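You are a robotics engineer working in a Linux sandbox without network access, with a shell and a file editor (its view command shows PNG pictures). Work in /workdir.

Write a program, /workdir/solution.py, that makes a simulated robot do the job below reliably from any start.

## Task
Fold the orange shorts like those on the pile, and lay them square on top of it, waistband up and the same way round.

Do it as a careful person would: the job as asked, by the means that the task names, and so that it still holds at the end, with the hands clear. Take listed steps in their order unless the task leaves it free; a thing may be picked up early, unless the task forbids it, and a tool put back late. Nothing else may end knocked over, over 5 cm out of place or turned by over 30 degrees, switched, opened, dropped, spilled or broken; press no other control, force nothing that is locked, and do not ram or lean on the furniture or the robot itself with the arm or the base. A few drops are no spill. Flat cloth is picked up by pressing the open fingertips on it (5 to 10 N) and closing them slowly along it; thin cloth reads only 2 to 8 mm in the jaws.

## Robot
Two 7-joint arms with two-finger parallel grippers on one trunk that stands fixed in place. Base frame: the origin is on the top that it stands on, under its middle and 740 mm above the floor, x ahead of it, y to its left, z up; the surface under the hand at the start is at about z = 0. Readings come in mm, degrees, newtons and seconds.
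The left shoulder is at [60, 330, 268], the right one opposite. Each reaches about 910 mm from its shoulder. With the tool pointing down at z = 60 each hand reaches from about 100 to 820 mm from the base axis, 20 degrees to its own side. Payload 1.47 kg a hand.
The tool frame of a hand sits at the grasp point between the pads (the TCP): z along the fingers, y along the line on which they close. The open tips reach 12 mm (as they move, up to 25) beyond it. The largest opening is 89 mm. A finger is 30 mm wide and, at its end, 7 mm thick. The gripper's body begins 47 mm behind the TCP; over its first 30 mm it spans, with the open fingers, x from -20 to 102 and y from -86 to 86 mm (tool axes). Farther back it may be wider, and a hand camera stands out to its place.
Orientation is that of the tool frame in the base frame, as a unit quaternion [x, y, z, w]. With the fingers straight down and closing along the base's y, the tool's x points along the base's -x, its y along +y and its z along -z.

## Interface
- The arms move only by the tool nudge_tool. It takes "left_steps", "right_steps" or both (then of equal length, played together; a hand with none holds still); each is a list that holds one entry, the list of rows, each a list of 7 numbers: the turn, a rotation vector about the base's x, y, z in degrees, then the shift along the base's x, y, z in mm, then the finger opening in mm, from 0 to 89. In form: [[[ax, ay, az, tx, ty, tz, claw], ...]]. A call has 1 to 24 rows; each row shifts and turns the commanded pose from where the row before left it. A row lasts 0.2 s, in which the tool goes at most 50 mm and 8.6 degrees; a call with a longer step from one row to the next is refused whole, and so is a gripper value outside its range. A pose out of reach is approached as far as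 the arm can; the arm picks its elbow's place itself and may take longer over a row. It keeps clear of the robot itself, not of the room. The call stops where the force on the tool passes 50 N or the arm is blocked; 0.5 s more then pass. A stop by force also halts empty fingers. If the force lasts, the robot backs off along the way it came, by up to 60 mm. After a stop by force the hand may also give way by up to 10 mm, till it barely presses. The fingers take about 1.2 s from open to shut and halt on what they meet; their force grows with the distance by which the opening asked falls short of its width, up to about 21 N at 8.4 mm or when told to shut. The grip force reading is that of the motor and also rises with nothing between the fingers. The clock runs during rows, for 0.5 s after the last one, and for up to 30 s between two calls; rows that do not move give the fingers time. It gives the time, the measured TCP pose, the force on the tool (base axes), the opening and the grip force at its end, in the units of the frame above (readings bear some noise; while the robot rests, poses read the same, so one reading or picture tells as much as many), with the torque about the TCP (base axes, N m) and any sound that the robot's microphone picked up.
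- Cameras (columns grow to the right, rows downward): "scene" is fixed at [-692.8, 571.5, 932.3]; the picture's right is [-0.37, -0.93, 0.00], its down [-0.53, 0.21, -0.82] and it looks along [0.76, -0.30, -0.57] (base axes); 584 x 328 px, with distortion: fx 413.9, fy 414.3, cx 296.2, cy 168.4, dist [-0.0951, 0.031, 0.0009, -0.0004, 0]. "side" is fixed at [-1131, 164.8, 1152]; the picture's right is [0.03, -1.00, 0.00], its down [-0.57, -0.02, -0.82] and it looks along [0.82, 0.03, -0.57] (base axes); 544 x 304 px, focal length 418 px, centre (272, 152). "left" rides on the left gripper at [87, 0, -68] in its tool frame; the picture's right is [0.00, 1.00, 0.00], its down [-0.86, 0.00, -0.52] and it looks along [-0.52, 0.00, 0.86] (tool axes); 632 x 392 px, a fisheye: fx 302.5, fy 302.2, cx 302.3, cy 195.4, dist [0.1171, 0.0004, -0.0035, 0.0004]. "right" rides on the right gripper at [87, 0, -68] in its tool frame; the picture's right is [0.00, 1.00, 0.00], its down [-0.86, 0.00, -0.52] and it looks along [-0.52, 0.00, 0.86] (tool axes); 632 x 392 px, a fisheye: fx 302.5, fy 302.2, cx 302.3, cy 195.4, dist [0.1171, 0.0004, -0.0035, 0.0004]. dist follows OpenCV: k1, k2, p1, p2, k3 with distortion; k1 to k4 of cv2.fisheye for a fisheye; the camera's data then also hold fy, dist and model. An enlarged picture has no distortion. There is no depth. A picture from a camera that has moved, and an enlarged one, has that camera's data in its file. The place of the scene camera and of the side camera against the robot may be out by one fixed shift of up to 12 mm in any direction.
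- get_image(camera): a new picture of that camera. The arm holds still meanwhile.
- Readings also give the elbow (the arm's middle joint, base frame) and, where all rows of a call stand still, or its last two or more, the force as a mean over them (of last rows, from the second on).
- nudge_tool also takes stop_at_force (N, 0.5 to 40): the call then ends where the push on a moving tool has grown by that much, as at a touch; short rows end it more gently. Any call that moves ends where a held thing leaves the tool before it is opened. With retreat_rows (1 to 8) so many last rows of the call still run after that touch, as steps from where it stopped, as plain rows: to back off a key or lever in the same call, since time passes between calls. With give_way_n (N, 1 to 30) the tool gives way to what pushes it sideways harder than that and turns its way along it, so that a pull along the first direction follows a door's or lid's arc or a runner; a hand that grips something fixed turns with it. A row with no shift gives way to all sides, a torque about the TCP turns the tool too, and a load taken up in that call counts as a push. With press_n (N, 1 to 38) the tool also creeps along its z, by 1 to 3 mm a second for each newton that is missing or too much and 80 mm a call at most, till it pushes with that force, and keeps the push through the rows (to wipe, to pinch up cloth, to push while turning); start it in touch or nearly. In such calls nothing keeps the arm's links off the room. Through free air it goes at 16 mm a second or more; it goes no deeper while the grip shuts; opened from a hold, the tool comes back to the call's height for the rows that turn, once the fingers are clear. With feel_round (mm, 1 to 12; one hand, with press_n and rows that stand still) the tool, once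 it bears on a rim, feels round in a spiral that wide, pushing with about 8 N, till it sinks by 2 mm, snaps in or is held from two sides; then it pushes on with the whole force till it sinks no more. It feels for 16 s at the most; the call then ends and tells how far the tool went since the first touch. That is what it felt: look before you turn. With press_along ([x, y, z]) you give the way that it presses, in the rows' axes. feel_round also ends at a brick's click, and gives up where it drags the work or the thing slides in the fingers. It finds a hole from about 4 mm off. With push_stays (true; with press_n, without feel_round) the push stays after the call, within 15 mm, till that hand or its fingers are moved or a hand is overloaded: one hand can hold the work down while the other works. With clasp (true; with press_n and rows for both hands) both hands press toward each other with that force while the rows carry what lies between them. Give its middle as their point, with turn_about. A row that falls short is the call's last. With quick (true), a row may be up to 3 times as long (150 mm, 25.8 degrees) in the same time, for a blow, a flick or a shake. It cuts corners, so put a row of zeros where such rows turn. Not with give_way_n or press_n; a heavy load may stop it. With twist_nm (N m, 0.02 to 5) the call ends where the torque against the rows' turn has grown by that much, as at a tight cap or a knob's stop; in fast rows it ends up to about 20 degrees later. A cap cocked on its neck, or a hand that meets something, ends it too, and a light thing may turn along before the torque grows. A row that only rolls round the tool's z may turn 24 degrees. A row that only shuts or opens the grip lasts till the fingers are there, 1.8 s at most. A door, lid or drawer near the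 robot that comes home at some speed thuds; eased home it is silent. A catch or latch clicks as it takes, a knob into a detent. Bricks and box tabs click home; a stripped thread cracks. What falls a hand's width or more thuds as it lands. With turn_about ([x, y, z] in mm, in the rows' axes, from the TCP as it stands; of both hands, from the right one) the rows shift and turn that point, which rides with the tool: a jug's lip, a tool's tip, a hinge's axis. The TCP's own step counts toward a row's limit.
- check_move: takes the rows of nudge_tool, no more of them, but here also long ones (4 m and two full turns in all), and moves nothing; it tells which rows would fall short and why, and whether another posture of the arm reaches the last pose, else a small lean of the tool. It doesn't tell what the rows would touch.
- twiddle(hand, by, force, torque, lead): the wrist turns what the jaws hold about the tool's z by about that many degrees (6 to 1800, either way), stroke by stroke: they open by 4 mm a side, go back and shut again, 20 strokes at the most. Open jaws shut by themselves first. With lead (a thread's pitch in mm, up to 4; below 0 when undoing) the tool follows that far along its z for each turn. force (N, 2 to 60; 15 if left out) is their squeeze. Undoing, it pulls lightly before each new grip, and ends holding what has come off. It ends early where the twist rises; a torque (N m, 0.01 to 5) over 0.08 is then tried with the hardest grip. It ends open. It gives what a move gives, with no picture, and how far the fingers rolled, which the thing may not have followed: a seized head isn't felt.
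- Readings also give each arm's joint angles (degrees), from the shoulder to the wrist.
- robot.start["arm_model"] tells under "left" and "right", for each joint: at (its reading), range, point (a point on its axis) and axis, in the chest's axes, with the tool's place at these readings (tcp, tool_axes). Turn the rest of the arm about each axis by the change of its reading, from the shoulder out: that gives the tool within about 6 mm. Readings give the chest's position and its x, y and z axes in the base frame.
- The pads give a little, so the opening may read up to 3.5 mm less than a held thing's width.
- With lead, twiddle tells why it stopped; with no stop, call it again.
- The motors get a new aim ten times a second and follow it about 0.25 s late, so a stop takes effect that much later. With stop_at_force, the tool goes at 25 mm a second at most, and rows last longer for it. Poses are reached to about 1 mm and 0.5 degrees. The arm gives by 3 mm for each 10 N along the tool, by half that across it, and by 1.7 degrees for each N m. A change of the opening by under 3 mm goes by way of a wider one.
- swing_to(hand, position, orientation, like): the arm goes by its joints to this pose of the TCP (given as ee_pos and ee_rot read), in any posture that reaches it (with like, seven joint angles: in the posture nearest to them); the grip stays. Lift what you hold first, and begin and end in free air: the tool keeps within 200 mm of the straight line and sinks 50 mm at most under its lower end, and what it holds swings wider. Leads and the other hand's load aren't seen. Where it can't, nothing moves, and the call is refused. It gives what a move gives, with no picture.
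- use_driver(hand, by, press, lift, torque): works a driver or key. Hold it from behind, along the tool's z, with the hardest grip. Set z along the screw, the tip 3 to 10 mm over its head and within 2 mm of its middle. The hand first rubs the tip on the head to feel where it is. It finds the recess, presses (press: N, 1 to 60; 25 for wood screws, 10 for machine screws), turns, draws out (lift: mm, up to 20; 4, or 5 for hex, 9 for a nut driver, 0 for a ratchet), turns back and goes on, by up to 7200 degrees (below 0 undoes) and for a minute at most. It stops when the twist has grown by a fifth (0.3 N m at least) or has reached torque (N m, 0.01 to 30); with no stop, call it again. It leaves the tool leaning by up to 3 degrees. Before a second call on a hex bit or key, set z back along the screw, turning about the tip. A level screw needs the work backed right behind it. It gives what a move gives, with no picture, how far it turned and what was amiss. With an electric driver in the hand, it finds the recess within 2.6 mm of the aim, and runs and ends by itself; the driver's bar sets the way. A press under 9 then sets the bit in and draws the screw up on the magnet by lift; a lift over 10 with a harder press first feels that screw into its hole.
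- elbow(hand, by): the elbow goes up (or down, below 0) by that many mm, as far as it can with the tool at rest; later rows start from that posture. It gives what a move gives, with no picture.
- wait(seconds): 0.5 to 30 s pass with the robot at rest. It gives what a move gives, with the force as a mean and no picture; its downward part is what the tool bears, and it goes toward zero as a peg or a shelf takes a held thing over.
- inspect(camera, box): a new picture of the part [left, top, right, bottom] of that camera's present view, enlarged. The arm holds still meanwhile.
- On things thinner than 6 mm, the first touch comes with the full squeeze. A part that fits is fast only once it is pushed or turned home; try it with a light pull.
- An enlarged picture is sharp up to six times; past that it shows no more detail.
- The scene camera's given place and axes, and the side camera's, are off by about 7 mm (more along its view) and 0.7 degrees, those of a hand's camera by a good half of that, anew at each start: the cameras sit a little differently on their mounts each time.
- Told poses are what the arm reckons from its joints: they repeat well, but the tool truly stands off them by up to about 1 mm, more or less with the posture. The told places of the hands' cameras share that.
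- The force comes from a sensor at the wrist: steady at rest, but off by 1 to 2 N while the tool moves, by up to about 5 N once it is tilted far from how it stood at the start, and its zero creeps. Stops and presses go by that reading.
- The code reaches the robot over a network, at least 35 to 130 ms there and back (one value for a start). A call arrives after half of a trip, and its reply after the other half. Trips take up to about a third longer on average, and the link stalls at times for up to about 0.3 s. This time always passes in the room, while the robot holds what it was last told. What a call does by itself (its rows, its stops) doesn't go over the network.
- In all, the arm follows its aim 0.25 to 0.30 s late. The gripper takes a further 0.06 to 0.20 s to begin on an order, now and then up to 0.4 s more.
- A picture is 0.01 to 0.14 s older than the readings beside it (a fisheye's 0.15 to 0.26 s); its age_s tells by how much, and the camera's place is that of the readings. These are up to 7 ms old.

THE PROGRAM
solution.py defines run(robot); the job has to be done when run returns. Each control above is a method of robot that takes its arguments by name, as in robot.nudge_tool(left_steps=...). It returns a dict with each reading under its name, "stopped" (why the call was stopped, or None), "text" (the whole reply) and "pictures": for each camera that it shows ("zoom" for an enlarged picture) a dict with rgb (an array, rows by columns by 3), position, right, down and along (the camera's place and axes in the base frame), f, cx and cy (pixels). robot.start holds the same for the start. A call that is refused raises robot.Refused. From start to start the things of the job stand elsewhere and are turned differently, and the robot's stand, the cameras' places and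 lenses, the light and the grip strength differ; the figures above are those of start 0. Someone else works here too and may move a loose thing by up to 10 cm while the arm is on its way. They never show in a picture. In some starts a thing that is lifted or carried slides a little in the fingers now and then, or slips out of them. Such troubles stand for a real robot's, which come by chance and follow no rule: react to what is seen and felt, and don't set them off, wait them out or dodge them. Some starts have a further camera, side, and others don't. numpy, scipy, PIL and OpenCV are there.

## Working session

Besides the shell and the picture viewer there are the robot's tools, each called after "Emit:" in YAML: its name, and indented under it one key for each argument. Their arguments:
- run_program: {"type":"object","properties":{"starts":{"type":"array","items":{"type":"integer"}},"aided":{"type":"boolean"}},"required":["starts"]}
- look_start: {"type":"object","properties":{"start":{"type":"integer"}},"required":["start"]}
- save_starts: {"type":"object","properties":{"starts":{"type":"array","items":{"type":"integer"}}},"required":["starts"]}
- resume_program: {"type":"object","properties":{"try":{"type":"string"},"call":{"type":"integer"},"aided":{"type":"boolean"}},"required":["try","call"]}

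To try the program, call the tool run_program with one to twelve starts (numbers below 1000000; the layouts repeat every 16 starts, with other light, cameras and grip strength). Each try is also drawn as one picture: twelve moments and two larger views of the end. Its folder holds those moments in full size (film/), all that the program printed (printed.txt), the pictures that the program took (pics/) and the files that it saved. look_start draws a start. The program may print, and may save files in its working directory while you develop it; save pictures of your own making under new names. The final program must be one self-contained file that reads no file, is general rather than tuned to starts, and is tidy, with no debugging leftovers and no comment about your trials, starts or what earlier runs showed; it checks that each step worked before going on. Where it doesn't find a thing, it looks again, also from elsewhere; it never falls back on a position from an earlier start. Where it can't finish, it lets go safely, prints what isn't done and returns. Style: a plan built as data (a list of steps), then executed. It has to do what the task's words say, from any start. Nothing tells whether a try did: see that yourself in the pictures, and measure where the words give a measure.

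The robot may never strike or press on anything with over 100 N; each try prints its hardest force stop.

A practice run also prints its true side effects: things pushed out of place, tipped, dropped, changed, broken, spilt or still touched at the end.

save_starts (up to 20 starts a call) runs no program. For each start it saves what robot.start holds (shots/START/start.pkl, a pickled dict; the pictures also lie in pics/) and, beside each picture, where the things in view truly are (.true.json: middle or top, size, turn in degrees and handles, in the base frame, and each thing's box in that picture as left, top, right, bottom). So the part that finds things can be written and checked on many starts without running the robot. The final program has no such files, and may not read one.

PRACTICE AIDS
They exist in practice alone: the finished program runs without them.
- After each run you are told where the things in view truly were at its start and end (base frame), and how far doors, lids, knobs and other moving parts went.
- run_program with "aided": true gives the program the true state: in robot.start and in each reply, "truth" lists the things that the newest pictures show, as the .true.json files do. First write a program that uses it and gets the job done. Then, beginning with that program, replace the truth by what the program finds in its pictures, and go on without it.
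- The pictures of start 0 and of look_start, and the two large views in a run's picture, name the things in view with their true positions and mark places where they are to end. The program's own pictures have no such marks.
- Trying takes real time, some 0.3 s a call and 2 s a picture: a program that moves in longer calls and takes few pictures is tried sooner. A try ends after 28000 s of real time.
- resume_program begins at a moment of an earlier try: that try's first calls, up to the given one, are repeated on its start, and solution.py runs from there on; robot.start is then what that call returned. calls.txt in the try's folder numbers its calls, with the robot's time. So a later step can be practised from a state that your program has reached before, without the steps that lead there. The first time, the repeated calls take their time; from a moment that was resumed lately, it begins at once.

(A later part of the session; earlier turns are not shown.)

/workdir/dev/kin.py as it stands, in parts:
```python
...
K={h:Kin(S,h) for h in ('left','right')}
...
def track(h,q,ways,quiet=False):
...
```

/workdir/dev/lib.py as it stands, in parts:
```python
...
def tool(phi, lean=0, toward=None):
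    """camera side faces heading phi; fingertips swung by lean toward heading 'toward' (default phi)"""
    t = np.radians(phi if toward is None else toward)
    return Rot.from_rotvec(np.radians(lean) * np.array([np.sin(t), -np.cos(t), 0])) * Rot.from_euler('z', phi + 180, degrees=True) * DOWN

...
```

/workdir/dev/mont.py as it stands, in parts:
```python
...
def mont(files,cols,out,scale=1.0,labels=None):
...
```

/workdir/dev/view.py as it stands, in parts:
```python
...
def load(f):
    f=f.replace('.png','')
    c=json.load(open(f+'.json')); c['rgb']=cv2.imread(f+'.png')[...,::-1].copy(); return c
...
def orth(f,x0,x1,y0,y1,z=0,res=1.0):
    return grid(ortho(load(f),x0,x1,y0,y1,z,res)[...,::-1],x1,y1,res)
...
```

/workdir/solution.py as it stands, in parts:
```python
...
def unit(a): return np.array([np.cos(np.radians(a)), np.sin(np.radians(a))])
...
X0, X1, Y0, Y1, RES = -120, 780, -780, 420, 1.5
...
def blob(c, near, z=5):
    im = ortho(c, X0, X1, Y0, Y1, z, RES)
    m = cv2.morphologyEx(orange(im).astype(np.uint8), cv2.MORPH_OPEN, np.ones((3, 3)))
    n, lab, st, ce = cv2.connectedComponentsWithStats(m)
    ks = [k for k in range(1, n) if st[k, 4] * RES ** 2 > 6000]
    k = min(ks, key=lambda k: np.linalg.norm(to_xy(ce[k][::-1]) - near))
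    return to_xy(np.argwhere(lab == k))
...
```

```bash
cd /workdir; cat dev/e1.py; echo ------; cat dev/e2.py; echo -----; cat dev/last.sh dev/mk.sh dev/view.py dev/mont.py; cat runs/010_start0/calls.txt | cut -c1-160
```

```text
def run(robot):
    b = Bot(robot); T=Tr(b)
    swing(b,'right',[380,-330,330],tool(0),[0,-30,0,127,0,85,0]); b.show()
    swing(b,'left',[380,330,330],tool(90),[0,-30,0,127,0,85,90]); b.show()
    b.go({'right':survey_pose('right',[200,80],450)}); b.show()
    c=b.pic('right'); pts=blob(c,[100,150],15); T('heap')
    d=unit(-20); p=pts[np.argmax(pts@d)]-d*15
    pinch(b,'right',p,-20); T('pinch1')
    b.go({'right':([p[0]+40,p[1]-40,380],tool(-30))},{'right':(HANG['right'],inward('right',65))},step=45); b.show()
    L=take_lowest(b,'left'); T('took1')
    b.go({'left':([440,0,500],inward('left',65)),'right':([440,-220,600],None)}); b.show()
    b.go({'right':(None,None,89)},{'right':([400,-340,520],inward('right',65)),'left':(HANG['left'],None)}); b.show()
    L=take_lowest(b,'right'); T('took2'); log('L',L)
    w=L*0.46; y=-130
    def both(x,z,lean,g=None,w=w): return {h:([x,y+SIDE[h]*w,z],inward(h,lean),g) for h in SIDE}
    b.go(both(480,480,50,w=w*.8),both(580,430,35),step=35); b.show()
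    b.pic('side'); b.pic('scene'); T('stretched')
    b.go(both(580,330,30),both(420,150,25),both(260,50,20),step=40); b.show()
    b.go(both(260,50,20,50),both(260,150,20,50,w+50))
    look(b,'right',[420,-130],{'left':(PARK['left'],tool(90))}); T('laid')
    t=truth(b.last2); W=np.array(t['own_corners'][2:]); W=W[np.argsort(-W[:,1])][:,:2]; v=W[0]-W[1]; D=np.linalg.norm(v); v/=D
    u=np.array([v[1],-v[0]]); u*=np.sign(u@(np.array(t['centre'][:2])-W.mean(0)))
    if D<180: print('waist',D); return
    P={'left':W[0]-v*18+u*10,'right':W[1]+v*18+u*10}
    Rs={h:tool(ang(v)+(0 if h=='left' else 180)) for h in SIDE}
    b.go({h:([*P[h],150],Rs[h],45) for h in SIDE},{**{h:([*P[h],30],None,45) for h in SIDE},'step':35}); b.show()
    press_close(b,SIDE,45); b.show('pinched'); b.pic('left'); b.pic('right')
    th=-35; c=np.array([245,-38]); u=unit(th); v=unit(th+90); hw=114
    def lay(s,z,lean,g=None,hw=hw): return {h:([*(c+u*s+v*hw*SIDE[h]),z],tool(th+90*SIDE[h],lean,th),g) for h in SIDE}
    b.go({h:([*(P[h]*.7+.3*np.array([450,P[h][1]])),380],None) for h in SIDE},lay(310,400,20),step=40); b.show()
    b.pic('side'); b.pic('scene'); T('hung')
    b.go(lay(340,340,25),lay(170,150,35),lay(40,45,45),lay(-10,28,45),step=35); b.show()
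    b.go(lay(-10,28,45,45),lay(-50,70,40,45),lay(-30,200,20,45))
    look(b,'right',[390,-140],{'left':(PARK['left'],tool(90))}); T('flat')
------
def run(robot):
    b = Bot(robot); T=Tr(b); b.pic('right')
    C,mid=corners(b); W=C[2:]; W=W[np.argsort(-W[:,1])]; v=W[0]-W[1]; D=np.linalg.norm(v); v/=D
    u=np.array([v[1],-v[0]]); u*=np.sign(u@(mid-W.mean(0)))
    b.go({'left':look_from([300,170,170],[280,50,10],-90)}); b.r.inspect(camera='left',box=[190,80,420,300])
    P={'left':W[0]-v*18+u*3,'right':W[1]+v*18+u*3}
    pinch2(b,P,{h:tool(ang(v)) for h in SIDE}); T('pinch')
    th=-35; c=np.array([265,-50]); u=unit(th); v=unit(th+90); hw=(D-36)/2
    def lay(s,z,lean,g=None,hw=hw): return {h:([*(c+u*s+v*hw*SIDE[h]),z],tool(th+90,lean,th),g) for h in SIDE}
    b.go({h:([P[h][0]-60,P[h][1],360],None) for h in SIDE},lay(180,420,10),step=40); b.show()
    rows=[[0,0,0,*(u*d),z,0] for d,z in ((50,30),(-100,-60),(100,60),(-100,-60),(100,60),(-100,-60),(50,30),(0,0),(0,0))]
    b.rows({h:rows for h in SIDE},quick=True); b.show('shaken')
    b.go(lay(330,380,20),lay(340,315,20),lay(170,150,20),lay(50,50,15),lay(0,30,15),step=35); b.show()
    b.go(lay(0,30,15,40),lay(-20,70,15,40),lay(0,200,10,40))
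    z=look(b,'right',[400,-150],{'left':(PARK['left'],tool(90))}); T('flat'); pts=blob(z,[400,-150])
    C,mid=corners(b); W=C[2:]; W=W[np.argsort(-W@v)]; o=W.mean(0)
    v=(W[0]-W[1]); v/=np.linalg.norm(v); u=np.array([v[1],-v[0]])
    P={h:edge_at(pts,o,u,v,s,1)-v*3 for h,s in (('left',65),('right',265))}; Q={h:edge_at(pts,o,u,v,s,-1)+v*8 for h,s in (('left',65),('right',265))}
    pinch2(b,P,{'left':tool(ang(u)),'right':tool(ang(u))}); T('pinch')
    ways=[]
    for a in (30,60,90,120,150,180):
        f=(1-np.cos(np.radians(a)))/2
        ways.append({h:([*(P[h]+(Q[h]-P[h])*f),36+np.sin(np.radians(a))*np.linalg.norm(Q[h]-P[h])*.42],) for h in SIDE})
    b.go(*ways,step=35); b.show(); b.pic('left'); b.pic('right')
    b.go({h:(None,None,40) for h in SIDE},{h:([*(Q[h]-v*10),80],) for h in SIDE},{h:([*(Q[h]+[40,0]),200],) for h in SIDE})
    z=look(b,'right',[360,-200],{'left':(PARK['left'],tool(90))}); T('folded'); pts=blob(z,[360,-200],8)
    a=edge_at(pts,o,u,v,18,1); e=edge_at(pts,o,u,v,18,-1); m=(a+e)/2-u*18
    pinch2(b,{'right':m+u*6},{'right':tool(ang(v))},z=34); T('pinch')
    b.go({'right':([*(m+u*120),380],tool(ang(v)))},{'right':([330,-380,450],tool(0))},step=35); b.show(); b.pic('side'); b.pic('scene'); T('hang')
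    look(b,'left',[400,0],height=450)
-----
#!/bin/bash
cd /workdir; D=$(ls -d runs/* | tail -1); echo $D; sed -E 's/\.[0-9]([],])/\1/g; s/, /,/g' $D/log.txt | cut -c1-${3:-200}; python3 dev/mont.py dev/m1.png ${1:-4} ${2:-0.7} $(ls $D/pics/*.png | grep -v /000_ | tail -${4:-12})
#!/bin/bash
cd /workdir; cat dev/lib.py $1 > solution.py
import sys,json,cv2,numpy as np
sys.path.insert(0,'/workdir/dev')
from lib import *
from mont import mont
def load(f):
    f=f.replace('.png','')
    c=json.load(open(f+'.json')); c['rgb']=cv2.imread(f+'.png')[...,::-1].copy(); return c
def grid(im,x1,y1,res,step=50):
    im=im.copy();h,w=im.shape[:2]
    for x in range(int(np.floor(x1/step))*step,int(x1-h*res),-step):
        r=int((x1-x)/res); cv2.putText(im,str(x),(0,r),0,0.35,(255,255,255))
        for y in range(int(np.floor(y1/step))*step,int(y1-w*res),-step):
            cv2.drawMarker(im,(int((y1-y)/res),r),(255,255,255),cv2.MARKER_CROSS,5)
    for y in range(int(np.floor(y1/step))*step,int(y1-w*res),-step*2):
        cv2.putText(im,str(y),(int((y1-y)/res)-10,h-3),0,0.35,(255,255,255))
    return im
def orth(f,x0,x1,y0,y1,z=0,res=1.0):
    return grid(ortho(load(f),x0,x1,y0,y1,z,res)[...,::-1],x1,y1,res)
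if __name__=='__main__':
    a=[float(x) for x in sys.argv[1].split(',')]
    fs=sys.argv[3:]
    mont([orth(f,*a) for f in fs],int(sys.argv[2]),'/workdir/dev/m1.png',labels=[f[-26:] for f in fs])
import sys,cv2,numpy as np
def mont(files,cols,out,scale=1.0,labels=None):
    ims=[cv2.imread(f) if isinstance(f,str) else f for f in files]
    h=max(i.shape[0] for i in ims if i is not None); w=max(i.shape[1] for i in ims if i is not None)
    rows=(len(ims)+cols-1)//cols
    M=np.zeros((rows*h,cols*w,3),np.uint8)
    for k,i in enumerate(ims):
        if i is None: continue
        i=i.copy()
        l=labels[k] if labels else (files[k][-28:] if isinstance(files[k],str) else str(k))
        cv2.putText(i,l,(3,14),cv2.FONT_HERSHEY_SIMPLEX,0.5,(0,255,255),1)
        M[k//cols*h:k//cols*h+i.shape[0],k%cols*w:k%cols*w+i.shape[1]]=i
    if scale!=1: M=cv2.resize(M,None,fx=scale,fy=scale,interpolation=cv2.INTER_AREA if scale<1 else cv2.INTER_CUBIC)
    cv2.imwrite(out,M)
if __name__=='__main__':
    mont(sys.argv[4:],int(sys.argv[2]),sys.argv[1],float(sys.argv[3]))
1 4.1 s swing_to
2 6.0 s swing_to
3 9.4 s nudge_tool
4 9.5 s get_image
5 12.0 s nudge_tool
6 16.6 s nudge_tool
7 23.0 s nudge_tool
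8 25.4 s nudge_tool
9 25.4 s get_image
10 27.4 s nudge_tool
11 27.4 s get_image
12 30.2 s nudge_tool
13 30.2 s get_image
14 35.9 s nudge_tool
15 37.7 s nudge_tool
16 40.8 s nudge_tool
17 42.6 s nudge_tool
18 42.7 s get_image
19 45.4 s nudge_tool
20 45.4 s get_image
21 49.5 s nudge_tool
22 49.5 s get_image
23 56.0 s nudge_tool
24 60.6 s nudge_tool
25 60.6 s get_image
26 60.7 s get_image
27 65.2 s nudge_tool
28 66.7 s nudge_tool
29 70.5 s nudge_tool
30 70.7 s get_image
31 70.8 s inspect
32 70.9 s get_image
33 74.0 s nudge_tool
34 74.0 s inspect
35 78.1 s nudge_tool
36 85.3 s nudge_tool
37 89.0 s nudge_tool
38 96.6 s nudge_tool
39 101.8 s nudge_tool
40 103.5 s nudge_tool
41 105.8 s nudge_tool
42 105.8 s get_image
43 106.0 s inspect
44 110.8 s nudge_tool
45 114.2 s nudge_tool
46 118.5 s nudge_tool
47 118.5 s get_image
48 118.6 s get_image
49 122.9 s nudge_tool
50 127.5 s nudge_tool
51 127.6 s get_image
52 127.7 s inspect
53 131.6 s nudge_tool
54 134.2 s nudge_tool
55 138.6 s nudge_tool
56 138.6 s get_image
57 138.7 s get_image
58 143.5 s nudge_tool
59 143.6 s get_image
60 143.8 s inspect
```

```bash
cd /workdir; ls runs/010_start0 runs/010_start0/pics; dev/last.sh 4 0.7 200 12; ls shots/0 shots/0/pics; cat shots/0/pics/000_scene.true.json | head -c 3000
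```

```text
runs/010_start0:
calls.txt
film
film.png
log.txt
pics
printed.txt
solution.py

runs/010_start0/pics:
043_zoom.json
043_zoom.png
044_right.json
044_right.png
046_zoom.json
046_zoom.png
058_right.json
058_right.png
059_zoom.json
059_zoom.png
065_left.json
065_left.png
066_right.json
066_right.png
070_right.json
070_right.png
071_zoom.json
071_zoom.png
076_side.json
076_side.png
077_scene.json
077_scene.png
079_left.json
079_left.png
080_zoom.json
080_zoom.png
runs/010_start0
down t=78.1 | l [517,8,28] F[0,-0,1] w39.9 q[28,33,8,107,-7,41,137] | r [545,-207,29] F[-0,0,0] w40.5 q[30,25,-16,122,12,35,-92]
pinched t=85.3 | l [518,7,30] F[-0,1,7] w4.5 q[28,33,8,107,-6,41,137] | r [546,-207,28] F[-1,-0,7] w3.3 q[30,25,-16,121,12,35,-92]
### pinch sim 85.3 real 89 [[230,65,19],[236,-313,9],[551,-225,10],[519,26,15]] [538,-96,2] 0.85
 t=89.0 | l [472,-64,417] F[-0,-0,-0] w2.1 q[32,14,16,72,-6,85,102] | r [348,-242,416] F[0,0,-0] w2.4 q[28,-36,-3,119,-10,92,-30]
shaken t=96.6 | l [473,-64,416] F[0,0,-0] w2.1 q[26,14,23,72,-8,85,103] | r [348,-242,416] F[-0,0,-0] w2.4 q[28,-36,-2,119,-10,92,-30]
 t=101.8 | l [327,38,31] F[1,0,4] w2.1 q[44,6,0,155,-29,4,127] | r [202,-138,30] F[1,-0,3] w2.7 q[40,-18,25,174,-18,26,25]
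### flat sim 105.8 real 219 [[636,-45,12],[414,-389,13],[187,-152,11],[335,62,15]] [261,-44,3] 0.94
down t=110.8 | l [399,39,29] F[-0,-0,0] w39.9 q[62,18,-20,134,11,30,-2] | r [596,-24,28] F[-0,0,0] w39.6 q[32,42,-3,90,2,48,63]
pinched t=114.2 | l [400,38,28] F[-0,-1,7] w2.7 q[61,18,-20,134,12,29,-3] | r [598,-23,27] F[-1,-0,7] w7.5 q[32,43,-3,90,2,48,63]
### pinch sim 114.2 real 252 [[636,-45,12],[414,-389,13],[187,-152,11],[335,62,15]] [261,-44,3] 0.94
 t=118.5 | l [232,-198,32] F[1,-1,1] w2.7 q[80,32,-8,108,7,40,33] | r [367,-357,34] F[-2,2,7] w3.9 q[15,-6,-21,162,-5,23,33]
### folded sim 127.5 real 307 [[364,-417,18],[410,-384,8],[195,-135,6],[175,-167,12]] [246,-66,22] 0.56
down t=131.6 | l [330,329,330] F[-0,0,0] w39.6 q[38,-47,-24,134,-17,90,111] | r [219,-114,33] F[-0,0,0] w39.9 q[50,-13,4,170,3,23,-4]
pinched t=134.2 | l [330,329,330] F[-0,0,0] w39.6 q[38,-47,-24,134,-17,90,111] | r [220,-112,32] F[-2,0,10] w6.3 q[50,-12,5,170,3,22,-3]
### pinch sim 134.2 real 329 [[364,-417,18],[410,-384,8],[195,-135,6],[175,-167,12]] [246,-66,22] 0.56
 t=138.6 | l [330,329,330] F[-0,0,-0] w39.6 q[38,-47,-24,134,-17,90,111] | r [328,-383,446] F[-0,0,-1] w3.3 q[20,-36,-18,110,-11,105,4]
### hang sim 138.6 real 352 [[254,-394,100],[263,-319,91],[304,-376,422],[275,-355,425]] [372,-349,409] 0.13
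shots/0:
pics
start.pkl

shots/0/pics:
000_left.json
000_left.png
000_left.true.json
000_right.json
000_right.png
000_right.true.json
000_scene.json
000_scene.png
000_scene.true.json
000_side.json
000_side.png
000_side.true.json
{"time_s": 0.0, "things": [{"name": "orange shorts", "centre": [103.0, 160.0, 27.0], "corners": [[19.0, 101.0, 7.0], [192.0, 84.0, 13.0], [207.0, 204.0, 18.0], [-8.0, 231.0, 4.0]], "top_z": 81.0, "own_corners": [[103.0, 207.0, 2.0], [101.0, 107.0, 1.0], [94.0, 103.0, 32.0], [47.0, 115.0, 2.0]], "lies_open": 0.27, "neck": [113.0, 78.0, 28.0], "box": [294, 220, 357, 283]}, {"name": "blue plug", "centre": [499.0, 581.0, 7.0], "size": [15.0, 15.0, 48.0], "yaw": -90.0, "tilt": 90, "foot_top_z": [-1.0, 16.0], "box": [166, 201, 171, 210]}, {"name": "blue t-shirt", "centre": [340.0, 260.0, 29.0], "corners": [[230.0, 241.0, 2.0], [405.0, 150.0, 7.0], [433.0, 310.0, 2.0], [297.0, 371.0, 20.0]], "top_z": 92.0, "own_corners": [[442.0, 212.0, 2.0], [343.0, 324.0, 1.0], [343.0, 303.0, 20.0], [376.0, 181.0, 1.0]], "lies_open": 0.21, "neck": [272.0, 283.0, 5.0], "box": [237, 185, 298, 234]}]}
```

View /workdir/dev/m1.png

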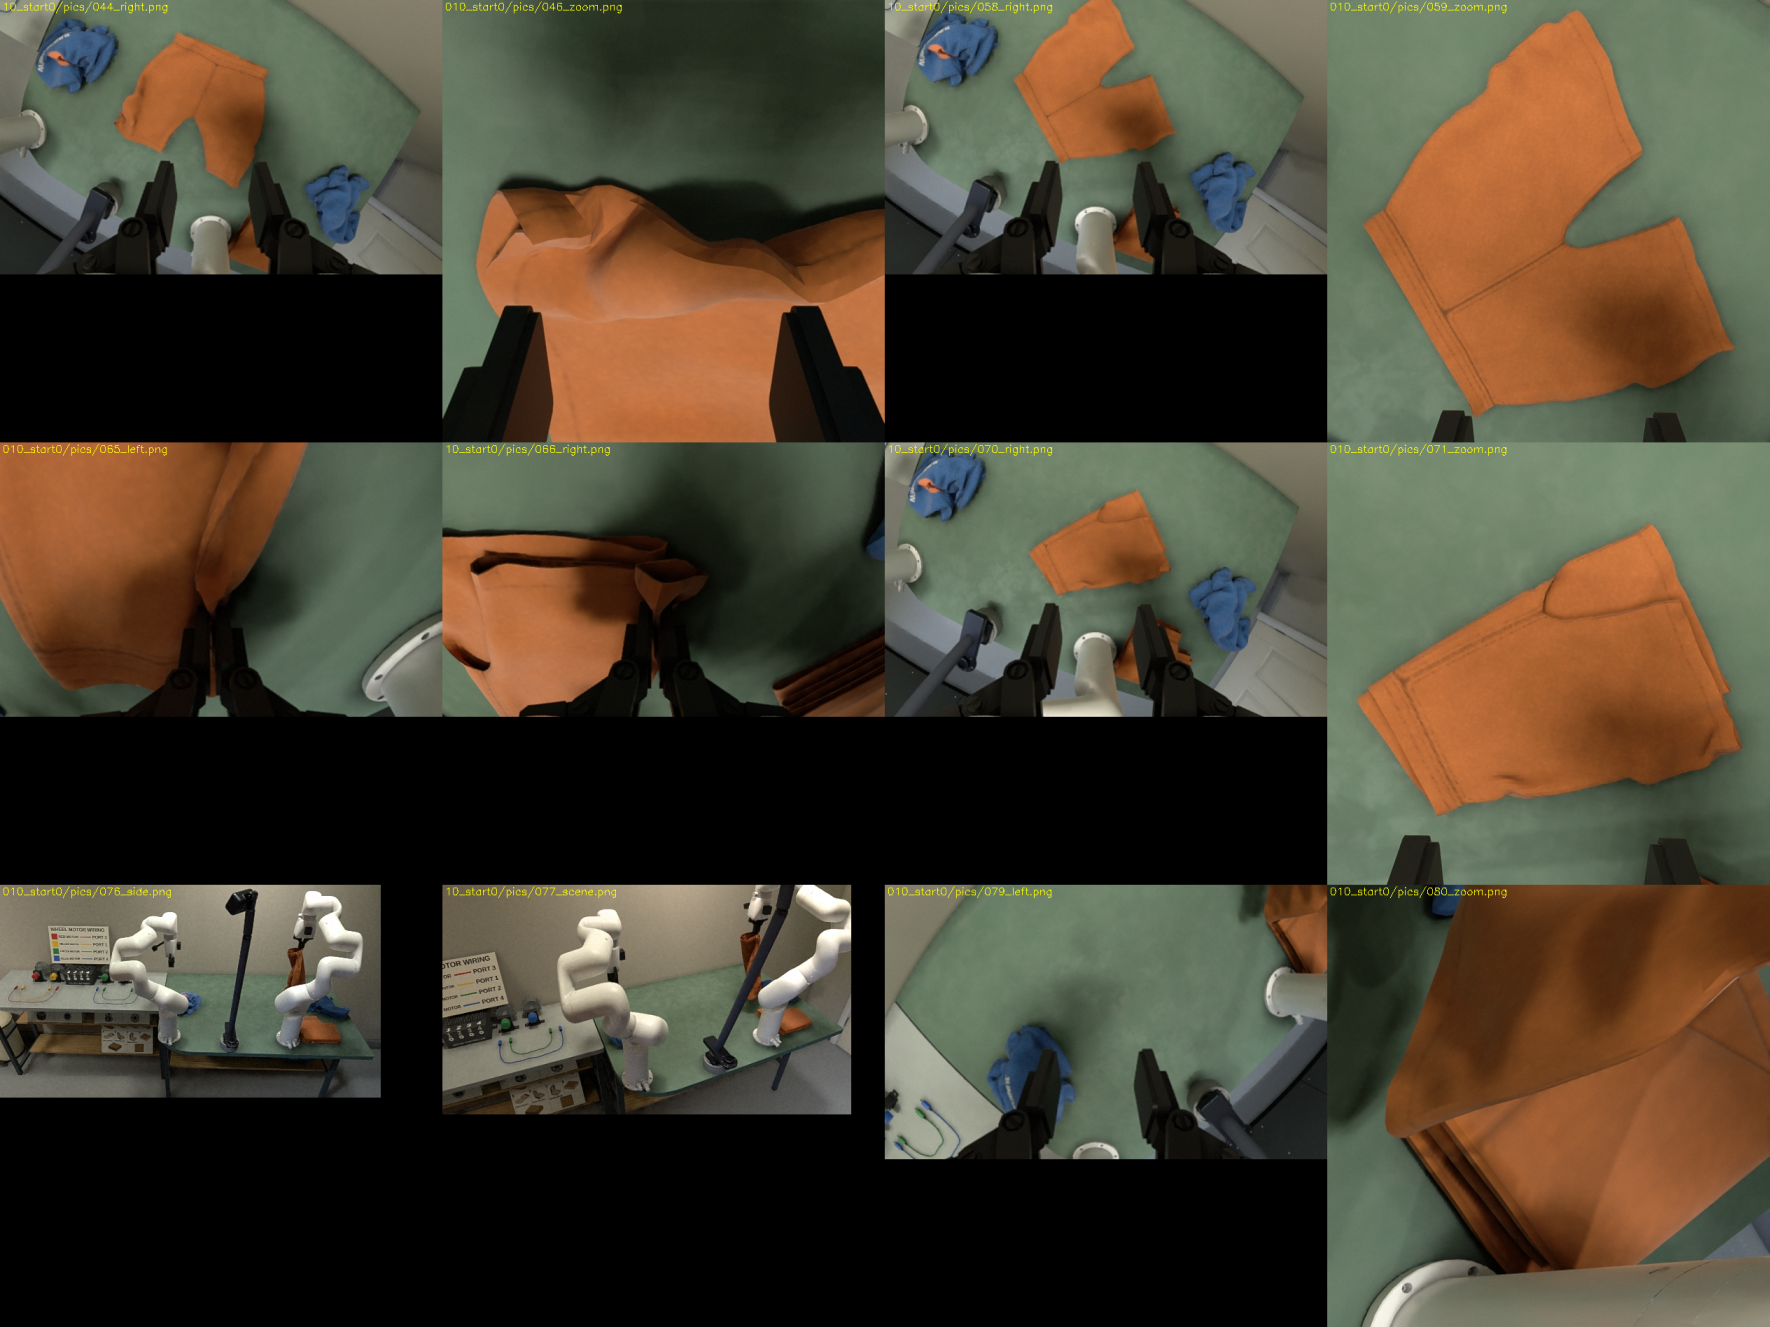

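View /workdir/start0/pics/000_scene.png

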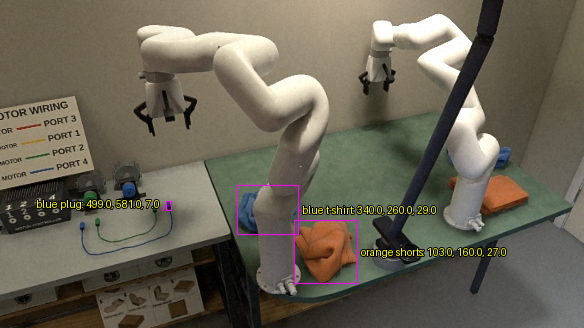

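```bash
cd /workdir; ls runs/002_start1/pics runs/003_start0/pics runs/004_start1/pics runs/005_start1/pics | tr '\n' ' ' | sed 's/[0-9]*_[a-z]*.json//g'; for i in 0 1 2 3 4 5 6 7 8 9 10 11 12 13 14 15; do python3 - <<E
import json,glob
seen={}
for f in glob.glob('shots/$i/pics/*.true.json'):
    for t in json.load(open(f))['things']:
        if 'folded' in t['name']: seen[(t['name'],tuple(t['centre']))]=(t.get('size'),t.get('yaw'))
print($i,sorted(seen.items(),key=lambda k:k[0][1][2]))
E
done
```

```text
runs/002_start1/pics:  000_left.png  000_right.png  000_scene.png  000_side.png  runs/003_start0/pics:  000_left.png  000_right.png  000_scene.png  000_side.png  001_zoom.png  003_right.png  004_left.png  007_right.png  008_left.png  010_right.png  runs/004_start1/pics:  000_left.png  000_right.png  000_scene.png  000_side.png  004_right.png  005_left.png  006_zoom.png  008_right.png  009_zoom.png  011_right.png  012_zoom.png  015_right.png  runs/005_start1/pics:  000_left.png  000_right.png  000_scene.png  000_side.png  005_left.png  015_right.png  016_scene.png  017_left.png 0 []
1 []
2 []
3 []
4 []
5 []
6 []
7 []
8 []
9 []
10 []
11 []
12 []
13 []
14 []
15 []
```

```bash
cd /workdir; python3 dev/mont.py dev/m1.png 3 1 runs/004_start1/pics/{004_right,006_zoom,008_right,009_zoom,011_right,012_zoom}.png; grep -h -i "fold" runs/004_start1/printed.txt | cut -c1-900 | head
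```

```text
(no output)
```

View /workdir/dev/m1.png

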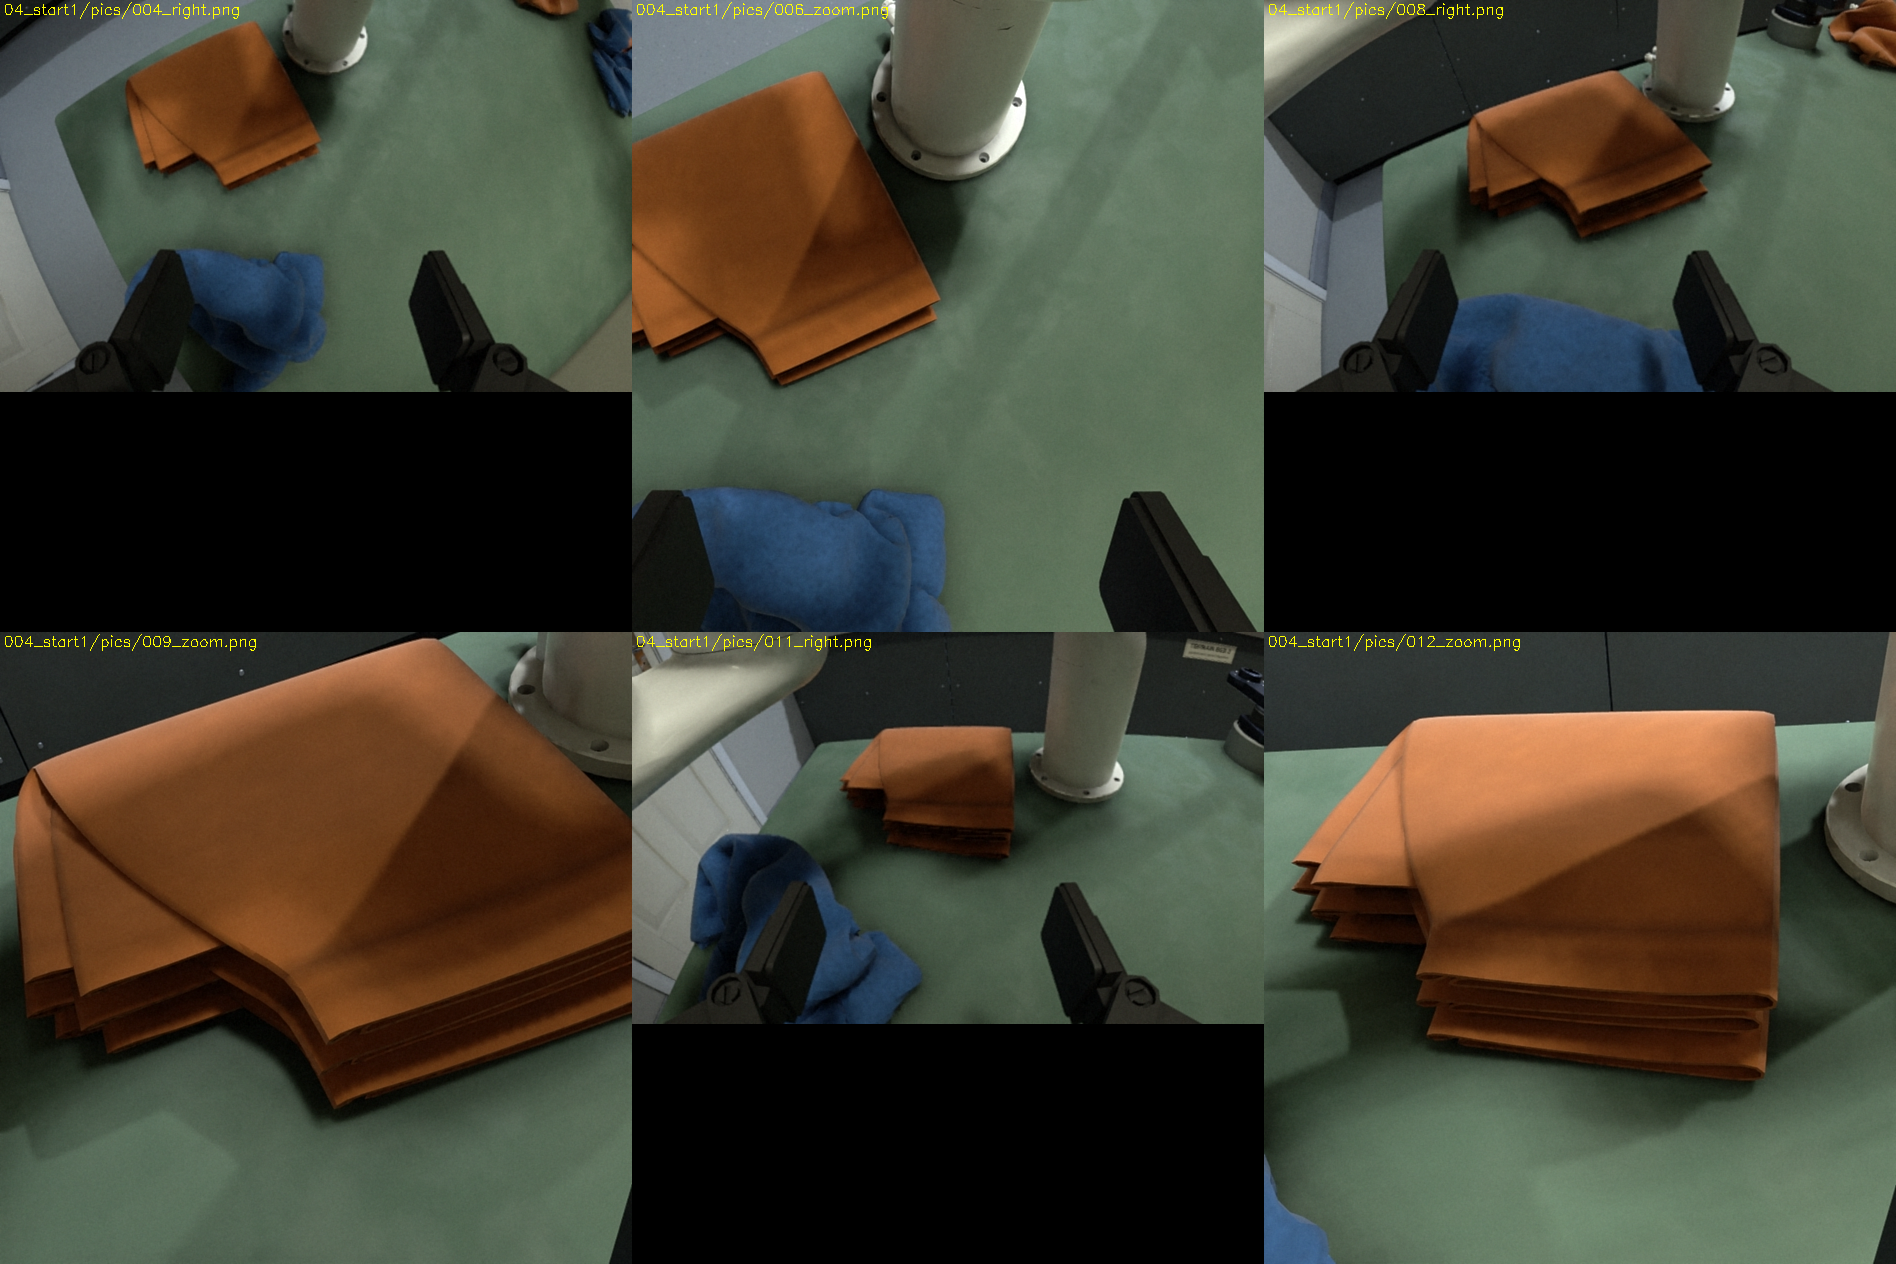

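```bash
cd /workdir; cat dev/kin.py dev/k1.py; python3 - <<E
import sys; sys.path.insert(0,'dev')
from view import *
a=orth('runs/010_start0/pics/059_zoom',150,680,-430,130,6,0.7)
b=orth('runs/004_start1/pics/004_right',-60,260,-680,-360,45,0.45)
mont([a,b],2,'dev/m1.png')
E
```

```text
import sys,pickle; sys.path.insert(0,'/workdir/dev')
from lib import *
S=pickle.load(open('/workdir/shots/0/start.pkl','rb'))
K={h:Kin(S,h) for h in ('left','right')}
def step(k,q,p,R,it=8):
    for _ in range(it):
        t,Rt,pts,axs=k.fk(q)
        e=np.r_[(p-t)/300,(R*Rt.inv()).as_rotvec()]
        if np.linalg.norm(e)<1e-3: break
        J=np.r_[np.cross(axs,t-pts).T/300,axs.T]
        mid=k.rng.mean(1);half=(k.rng[:,1]-k.rng[:,0])/2
        w=1/(1+20*np.abs((q-mid)/half)**12)
        Jw=J*w
        dq=w*(Jw.T@np.linalg.solve(Jw@Jw.T+1e-3*np.eye(6),e))
        q=np.clip(q+np.degrees(np.clip(dq,-.2,.2)),k.rng[:,0],k.rng[:,1])
    return q
def track(h,q,ways,quiet=False):
    k=K[h];q=np.array(q,float);p0,R0,_,_=k.fk(q)
    for name,p,R in ways:
        p=np.array(p,float);rv=(R*R0.inv()).as_rotvec();n=int(max(np.linalg.norm(p-p0)/40,np.linalg.norm(rv)/.14,1))+1;worst=0;mm=999
        for i in range(1,n+1):
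            pi=p0+(p-p0)*i/n;q=step(k,q,pi,Rot.from_rotvec(rv*i/n)*R0);worst=max(worst,np.linalg.norm(k.fk(q)[0]-pi));mm=min(mm,np.minimum(q-k.rng[:,0],k.rng[:,1]-q).min())
        p0,R0=p,R;pts=k.fk(q)[2]
        if not quiet: print(f'{h[0]} {name:10s} err {worst:4.0f} marg {mm:3.0f} q',np.round(q).astype(int).tolist(),'elbow',pts[3].round().astype(int).tolist(),'wrist',pts[5].round().astype(int).tolist())
    return q
from kin import *
for h,s,q0,hy in (('left',1,[0,-30,0,127,0,85,0],-110),('right',-1,[0,-30,0,127,0,85,0],-10)):
  for sg in (1,-1):
    a=-90*s; print()
    un=lambda lean,a=a: tool(a+180,lean,a)
    track(h,q0,[('park',[380,330*s,330],tool(0)),('roll',[380,330*s,330],tool(100*sg)),('v1',[330,hy+280*s,360],un(68)),('v2',[530,hy+280*s,360],un(68)),('pre',[450,hy+130*s,300],un(65)),('g',[450,hy,300],un(65)),('g2',[520,hy,230],un(65)),('up',[450,hy+130*s,520],un(60)),('hang',[450,-hy-120,700],un(70)),('wide',[560,-130+200*s,420],un(45)),('lay',[260,-130+200*s,50],un(45))])
```

View /workdir/dev/m1.png

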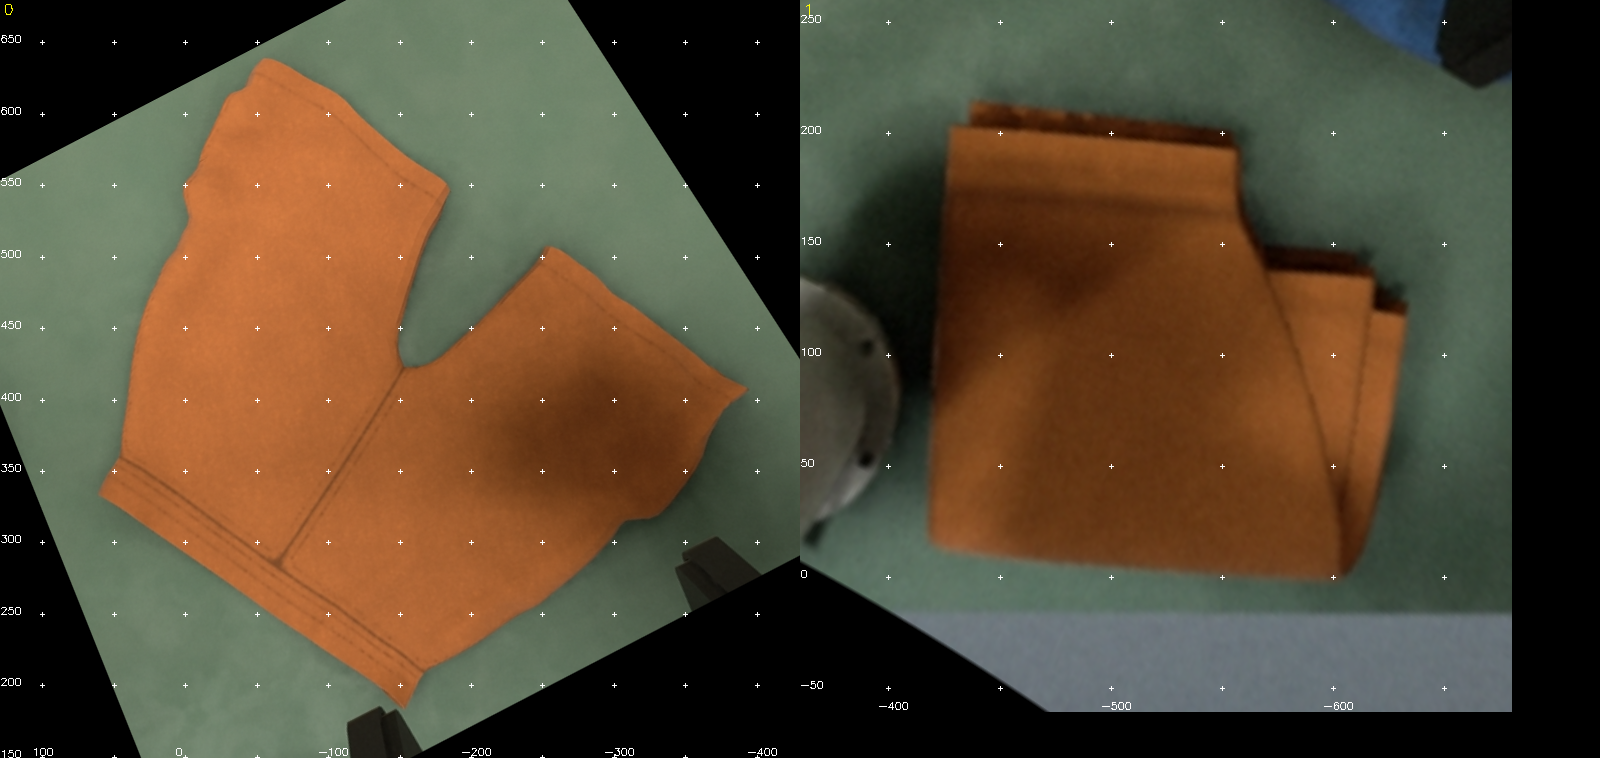

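```bash
cd /workdir; cat > dev/k2.py <<E
from kin import *
print(K['right'].rng)
for dx in (0,-50):
  for y in (-505,):
    q=track('right',[0,-30,0,127,0,85,0],[('a',[330,-380,450],tool(-60)),('over',[200+dx,y,420],tool(-90)),('touch',[130+dx,y,380],tool(-90)),('mid',[50+dx,y,330],tool(-90)),('back',[-40+dx,y,270],tool(-90)),('a1',[30+dx,y,265],tool(-90)),('a2',[100+dx,y,230],tool(-90,15,180)),('a3',[160+dx,y,170],tool(-90,25,180)),('end',[205+dx,y,75],tool(-90,30,180))]); print()
E
cd dev; python3 k2.py
```

```text
[[-175.  175.]
 [-116.  118.]
 [-175.  175.]
 [  -3.  181.]
 [-175.  175.]
 [ -95.  178.]
 [-175.  175.]]
r a          err    0 marg  56 q [-17, -33, 3, 110, 2, 103, 47] elbow [-51, -294, 542] wrist [256, -363, 697]
r over       err    0 marg  60 q [-29, -46, -11, 121, -8, 104, 51] elbow [-97, -253, 509] wrist [141, -457, 667]
r touch      err    0 marg  49 q [-32, -58, -15, 132, -14, 105, 46] elbow [-136, -223, 465] wrist [75, -452, 627]
r mid        err    0 marg  40 q [-37, -72, -23, 141, -23, 108, 39] elbow [-164, -189, 404] wrist [3, -446, 577]
r back       err    0 marg  31 q [-44, -85, -35, 148, -38, 111, 27] elbow [-169, -152, 335] wrist [-75, -438, 517]
r a1         err    0 marg  28 q [-39, -81, -29, 153, -30, 105, 37] elbow [-175, -172, 358] wrist [-16, -445, 512]
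r a2         err    0 marg  24 q [-30, -63, -20, 157, -27, 96, 52] elbow [-154, -225, 446] wrist [106, -458, 484]
r a3         err    0 marg  22 q [-23, -38, -17, 158, -25, 82, 64] elbow [-77, -288, 529] wrist [203, -471, 422]
r end        err    0 marg  23 q [-18, -11, -17, 156, -23, 62, 71] elbow [50, -343, 565] wrist [266, -480, 325]

r a          err    0 marg  56 q [-17, -33, 3, 110, 2, 103, 47] elbow [-51, -294, 542] wrist [256, -363, 697]
r over       err    0 marg  58 q [-30, -52, -14, 123, -11, 108, 48] elbow [-120, -240, 488] wrist [94, -454, 667]
r touch      err    0 marg  49 q [-33, -64, -19, 132, -18, 110, 42] elbow [-153, -213, 440] wrist [29, -449, 627]
r mid        err    0 marg  39 q [-37, -77, -27, 139, -29, 113, 34] elbow [-173, -183, 379] wrist [-43, -442, 577]
r back       err    0 marg  28 q [-44, -88, -39, 144, -44, 116, 22] elbow [-173, -151, 317] wrist [-118, -434, 517]
r a1         err    0 marg  28 q [-41, -86, -34, 150, -37, 111, 32] elbow [-179, -164, 331] wrist [-60, -441, 512]
r a2         err    0 marg  22 q [-32, -73, -25, 159, -34, 103, 48] elbow [-178, -209, 399] wrist [59, -454, 483]
r a3         err    0 marg  18 q [-23, -51, -24, 163, -33, 89, 62] elbow [-130, -274, 490] wrist [153, -470, 422]
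r end        err    0 marg  17 q [-14, -21, -29, 163, -32, 64, 72] elbow [-5, -340, 558] wrist [216, -482, 325]
```

```bash
cd /workdir; sed -n '/^def run/,$p' runs/004_start1/solution.py; cat runs/004_start1/printed.txt | cut -c1-220; cat runs/004_start1/pics/004_right.json; python3 - <<E
import sys; sys.path.insert(0,'dev')
from view import *
c=load('runs/010_start0/pics/059_zoom'); pts=blob(c,[400,-150],6)
o=np.array([260,-46.]);u=unit(-35);v=unit(55)
d=pts-o;U=d@u;V=d@v
for s in range(-5,345,10):
    m=abs(U-s)<1
    if m.any(): 
        w=np.sort(V[m]); g=np.argmax(np.diff(w)) if len(w)>1 else 0
        print(s,w.min().round(),w.max().round(), (w[g].round(),w[g+1].round()) if len(w)>1 and w[g+1]-w[g]>8 else '')
print(len(pts)*RES**2)
E
```

```text
def run(robot):
    b = Bot(robot)
    b.go({'right':([430,-450,380],ori(0,-31)),'left':([400,200,380],ori(0,-31))}); b.show()
    b.go({'right':look_from([130,-580,330],[130,-530,40],-60),'left':look_from([400,50,650],[400,0,0],-30)}); b.show()
    b.pic('right'); b.pic('left')
    robot.inspect(camera='right',box=[160,20,480,300])
    b.go({'right':look_from([330,-600,240],[170,-560,40],-30)}); b.show()
    b.pic('right'); robot.inspect(camera='right',box=[200,100,420,260])
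    b.go({'right':look_from([400,-450,250],[200,-500,40],0)}); b.show()
    b.pic('right'); robot.inspect(camera='right',box=[200,100,420,260])
    b.go({'right':look_from([400,-250,600],[400,-250,0],0)}); b.show()
    b.pic('right')
 t=4.4 | l [400.4, 200.7, 380.3] F[0.1, 0.2, -0.1] w88.8 q[-96, -26, 90, 84, 24, 126, 175] | r [429.5, -450.4, 380.1] F[-0.1, 0.3, -0.3] w88.8 q[-66, 57, 110, 73, -44, 144, -149]
 t=6.0 | l [415.6, 116.8, 459.0] F[-0.2, 0.5, -0.4] w88.8 q[-131, -41, 103, 32, 50, 154, 175] | r [290.3, -522.6, 300.7] F[0.4, 0.4, 0.2] w88.8 q[-107, 72, 117, 105, -33, 133, -128]
 t=7.8 | l [415.7, 116.8, 458.9] F[-0.3, 0.3, -0.4] w88.8 q[-131, -41, 103, 32, 50, 154, 175] | r [293.0, -599.2, 136.5] F[0.2, 0.4, -0.1] w88.8 q[-85, 81, 81, 82, -48, 148, -138]
 t=9.4 | l [415.6, 117.1, 458.9] F[0.0, 0.7, -0.3] w88.8 q[-131, -41, 103, 32, 50, 154, 175] | r [358.4, -468.0, 149.1] F[0.4, 0.1, -0.3] w88.8 q[-61, 81, 81, 88, -44, 151, -136]
 t=12.6 | l [415.5, 116.8, 459.1] F[-0.1, 0.2, -0.2] w88.8 q[-131, -41, 103, 32, 50, 154, 175] | r [436.1, -257.3, 484.9] F[-0.3, 0.1, 0.4] w88.8 q[-10, 44, 83, 21, -36, 159, -139]
{"position": [260.8, -511.3, 405.1], "right": [0.5033, 0.8622, 0.058], "down": [0.8637, -0.4997, -0.0661], "along": [-0.028, 0.0833, -0.9961], "f": 302.5, "cx": 302.3, "cy": 195.4, "fy": 302.2, "dist": [0.1171, 0.0004, -0.0035, 0.0004], "model": "fisheye", "age_s": 0.203}5 -130.0 130.0 
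15 -128.0 131.0 
25 -126.0 133.0 
35 -130.0 135.0 
45 -135.0 141.0 
55 -140.0 146.0 
65 -144.0 151.0 
75 -148.0 156.0 
85 -151.0 162.0 
95 -155.0 167.0 
105 -160.0 170.0 
115 -165.0 174.0 
125 -168.0 177.0 
135 -171.0 180.0 
145 -174.0 182.0 
155 -176.0 183.0 
165 -178.0 183.0 
175 -179.0 184.0 
185 -180.0 186.0 
195 -181.0 189.0 
205 -192.0 200.0 (np.float64(-6.0), np.float64(20.0))
215 -198.0 205.0 (np.float64(-12.0), np.float64(25.0))
225 -200.0 204.0 (np.float64(-13.0), np.float64(29.0))
235 -200.0 207.0 (np.float64(-16.0), np.float64(33.0))
245 -201.0 210.0 (np.float64(-18.0), np.float64(36.0))
255 -201.0 212.0 (np.float64(-20.0), np.float64(39.0))
265 -198.0 213.0 (np.float64(-22.0), np.float64(42.0))
275 -196.0 215.0 (np.float64(-24.0), np.float64(46.0))
285 -194.0 213.0 (np.float64(-25.0), np.float64(47.0))
295 -193.0 209.0 (np.float64(-27.0), np.float64(48.0))
305 -193.0 211.0 (np.float64(-29.0), np.float64(50.0))
315 -197.0 209.0 (np.float64(-28.0), np.float64(55.0))
325 -43.0 -37.0 
105527.25
```

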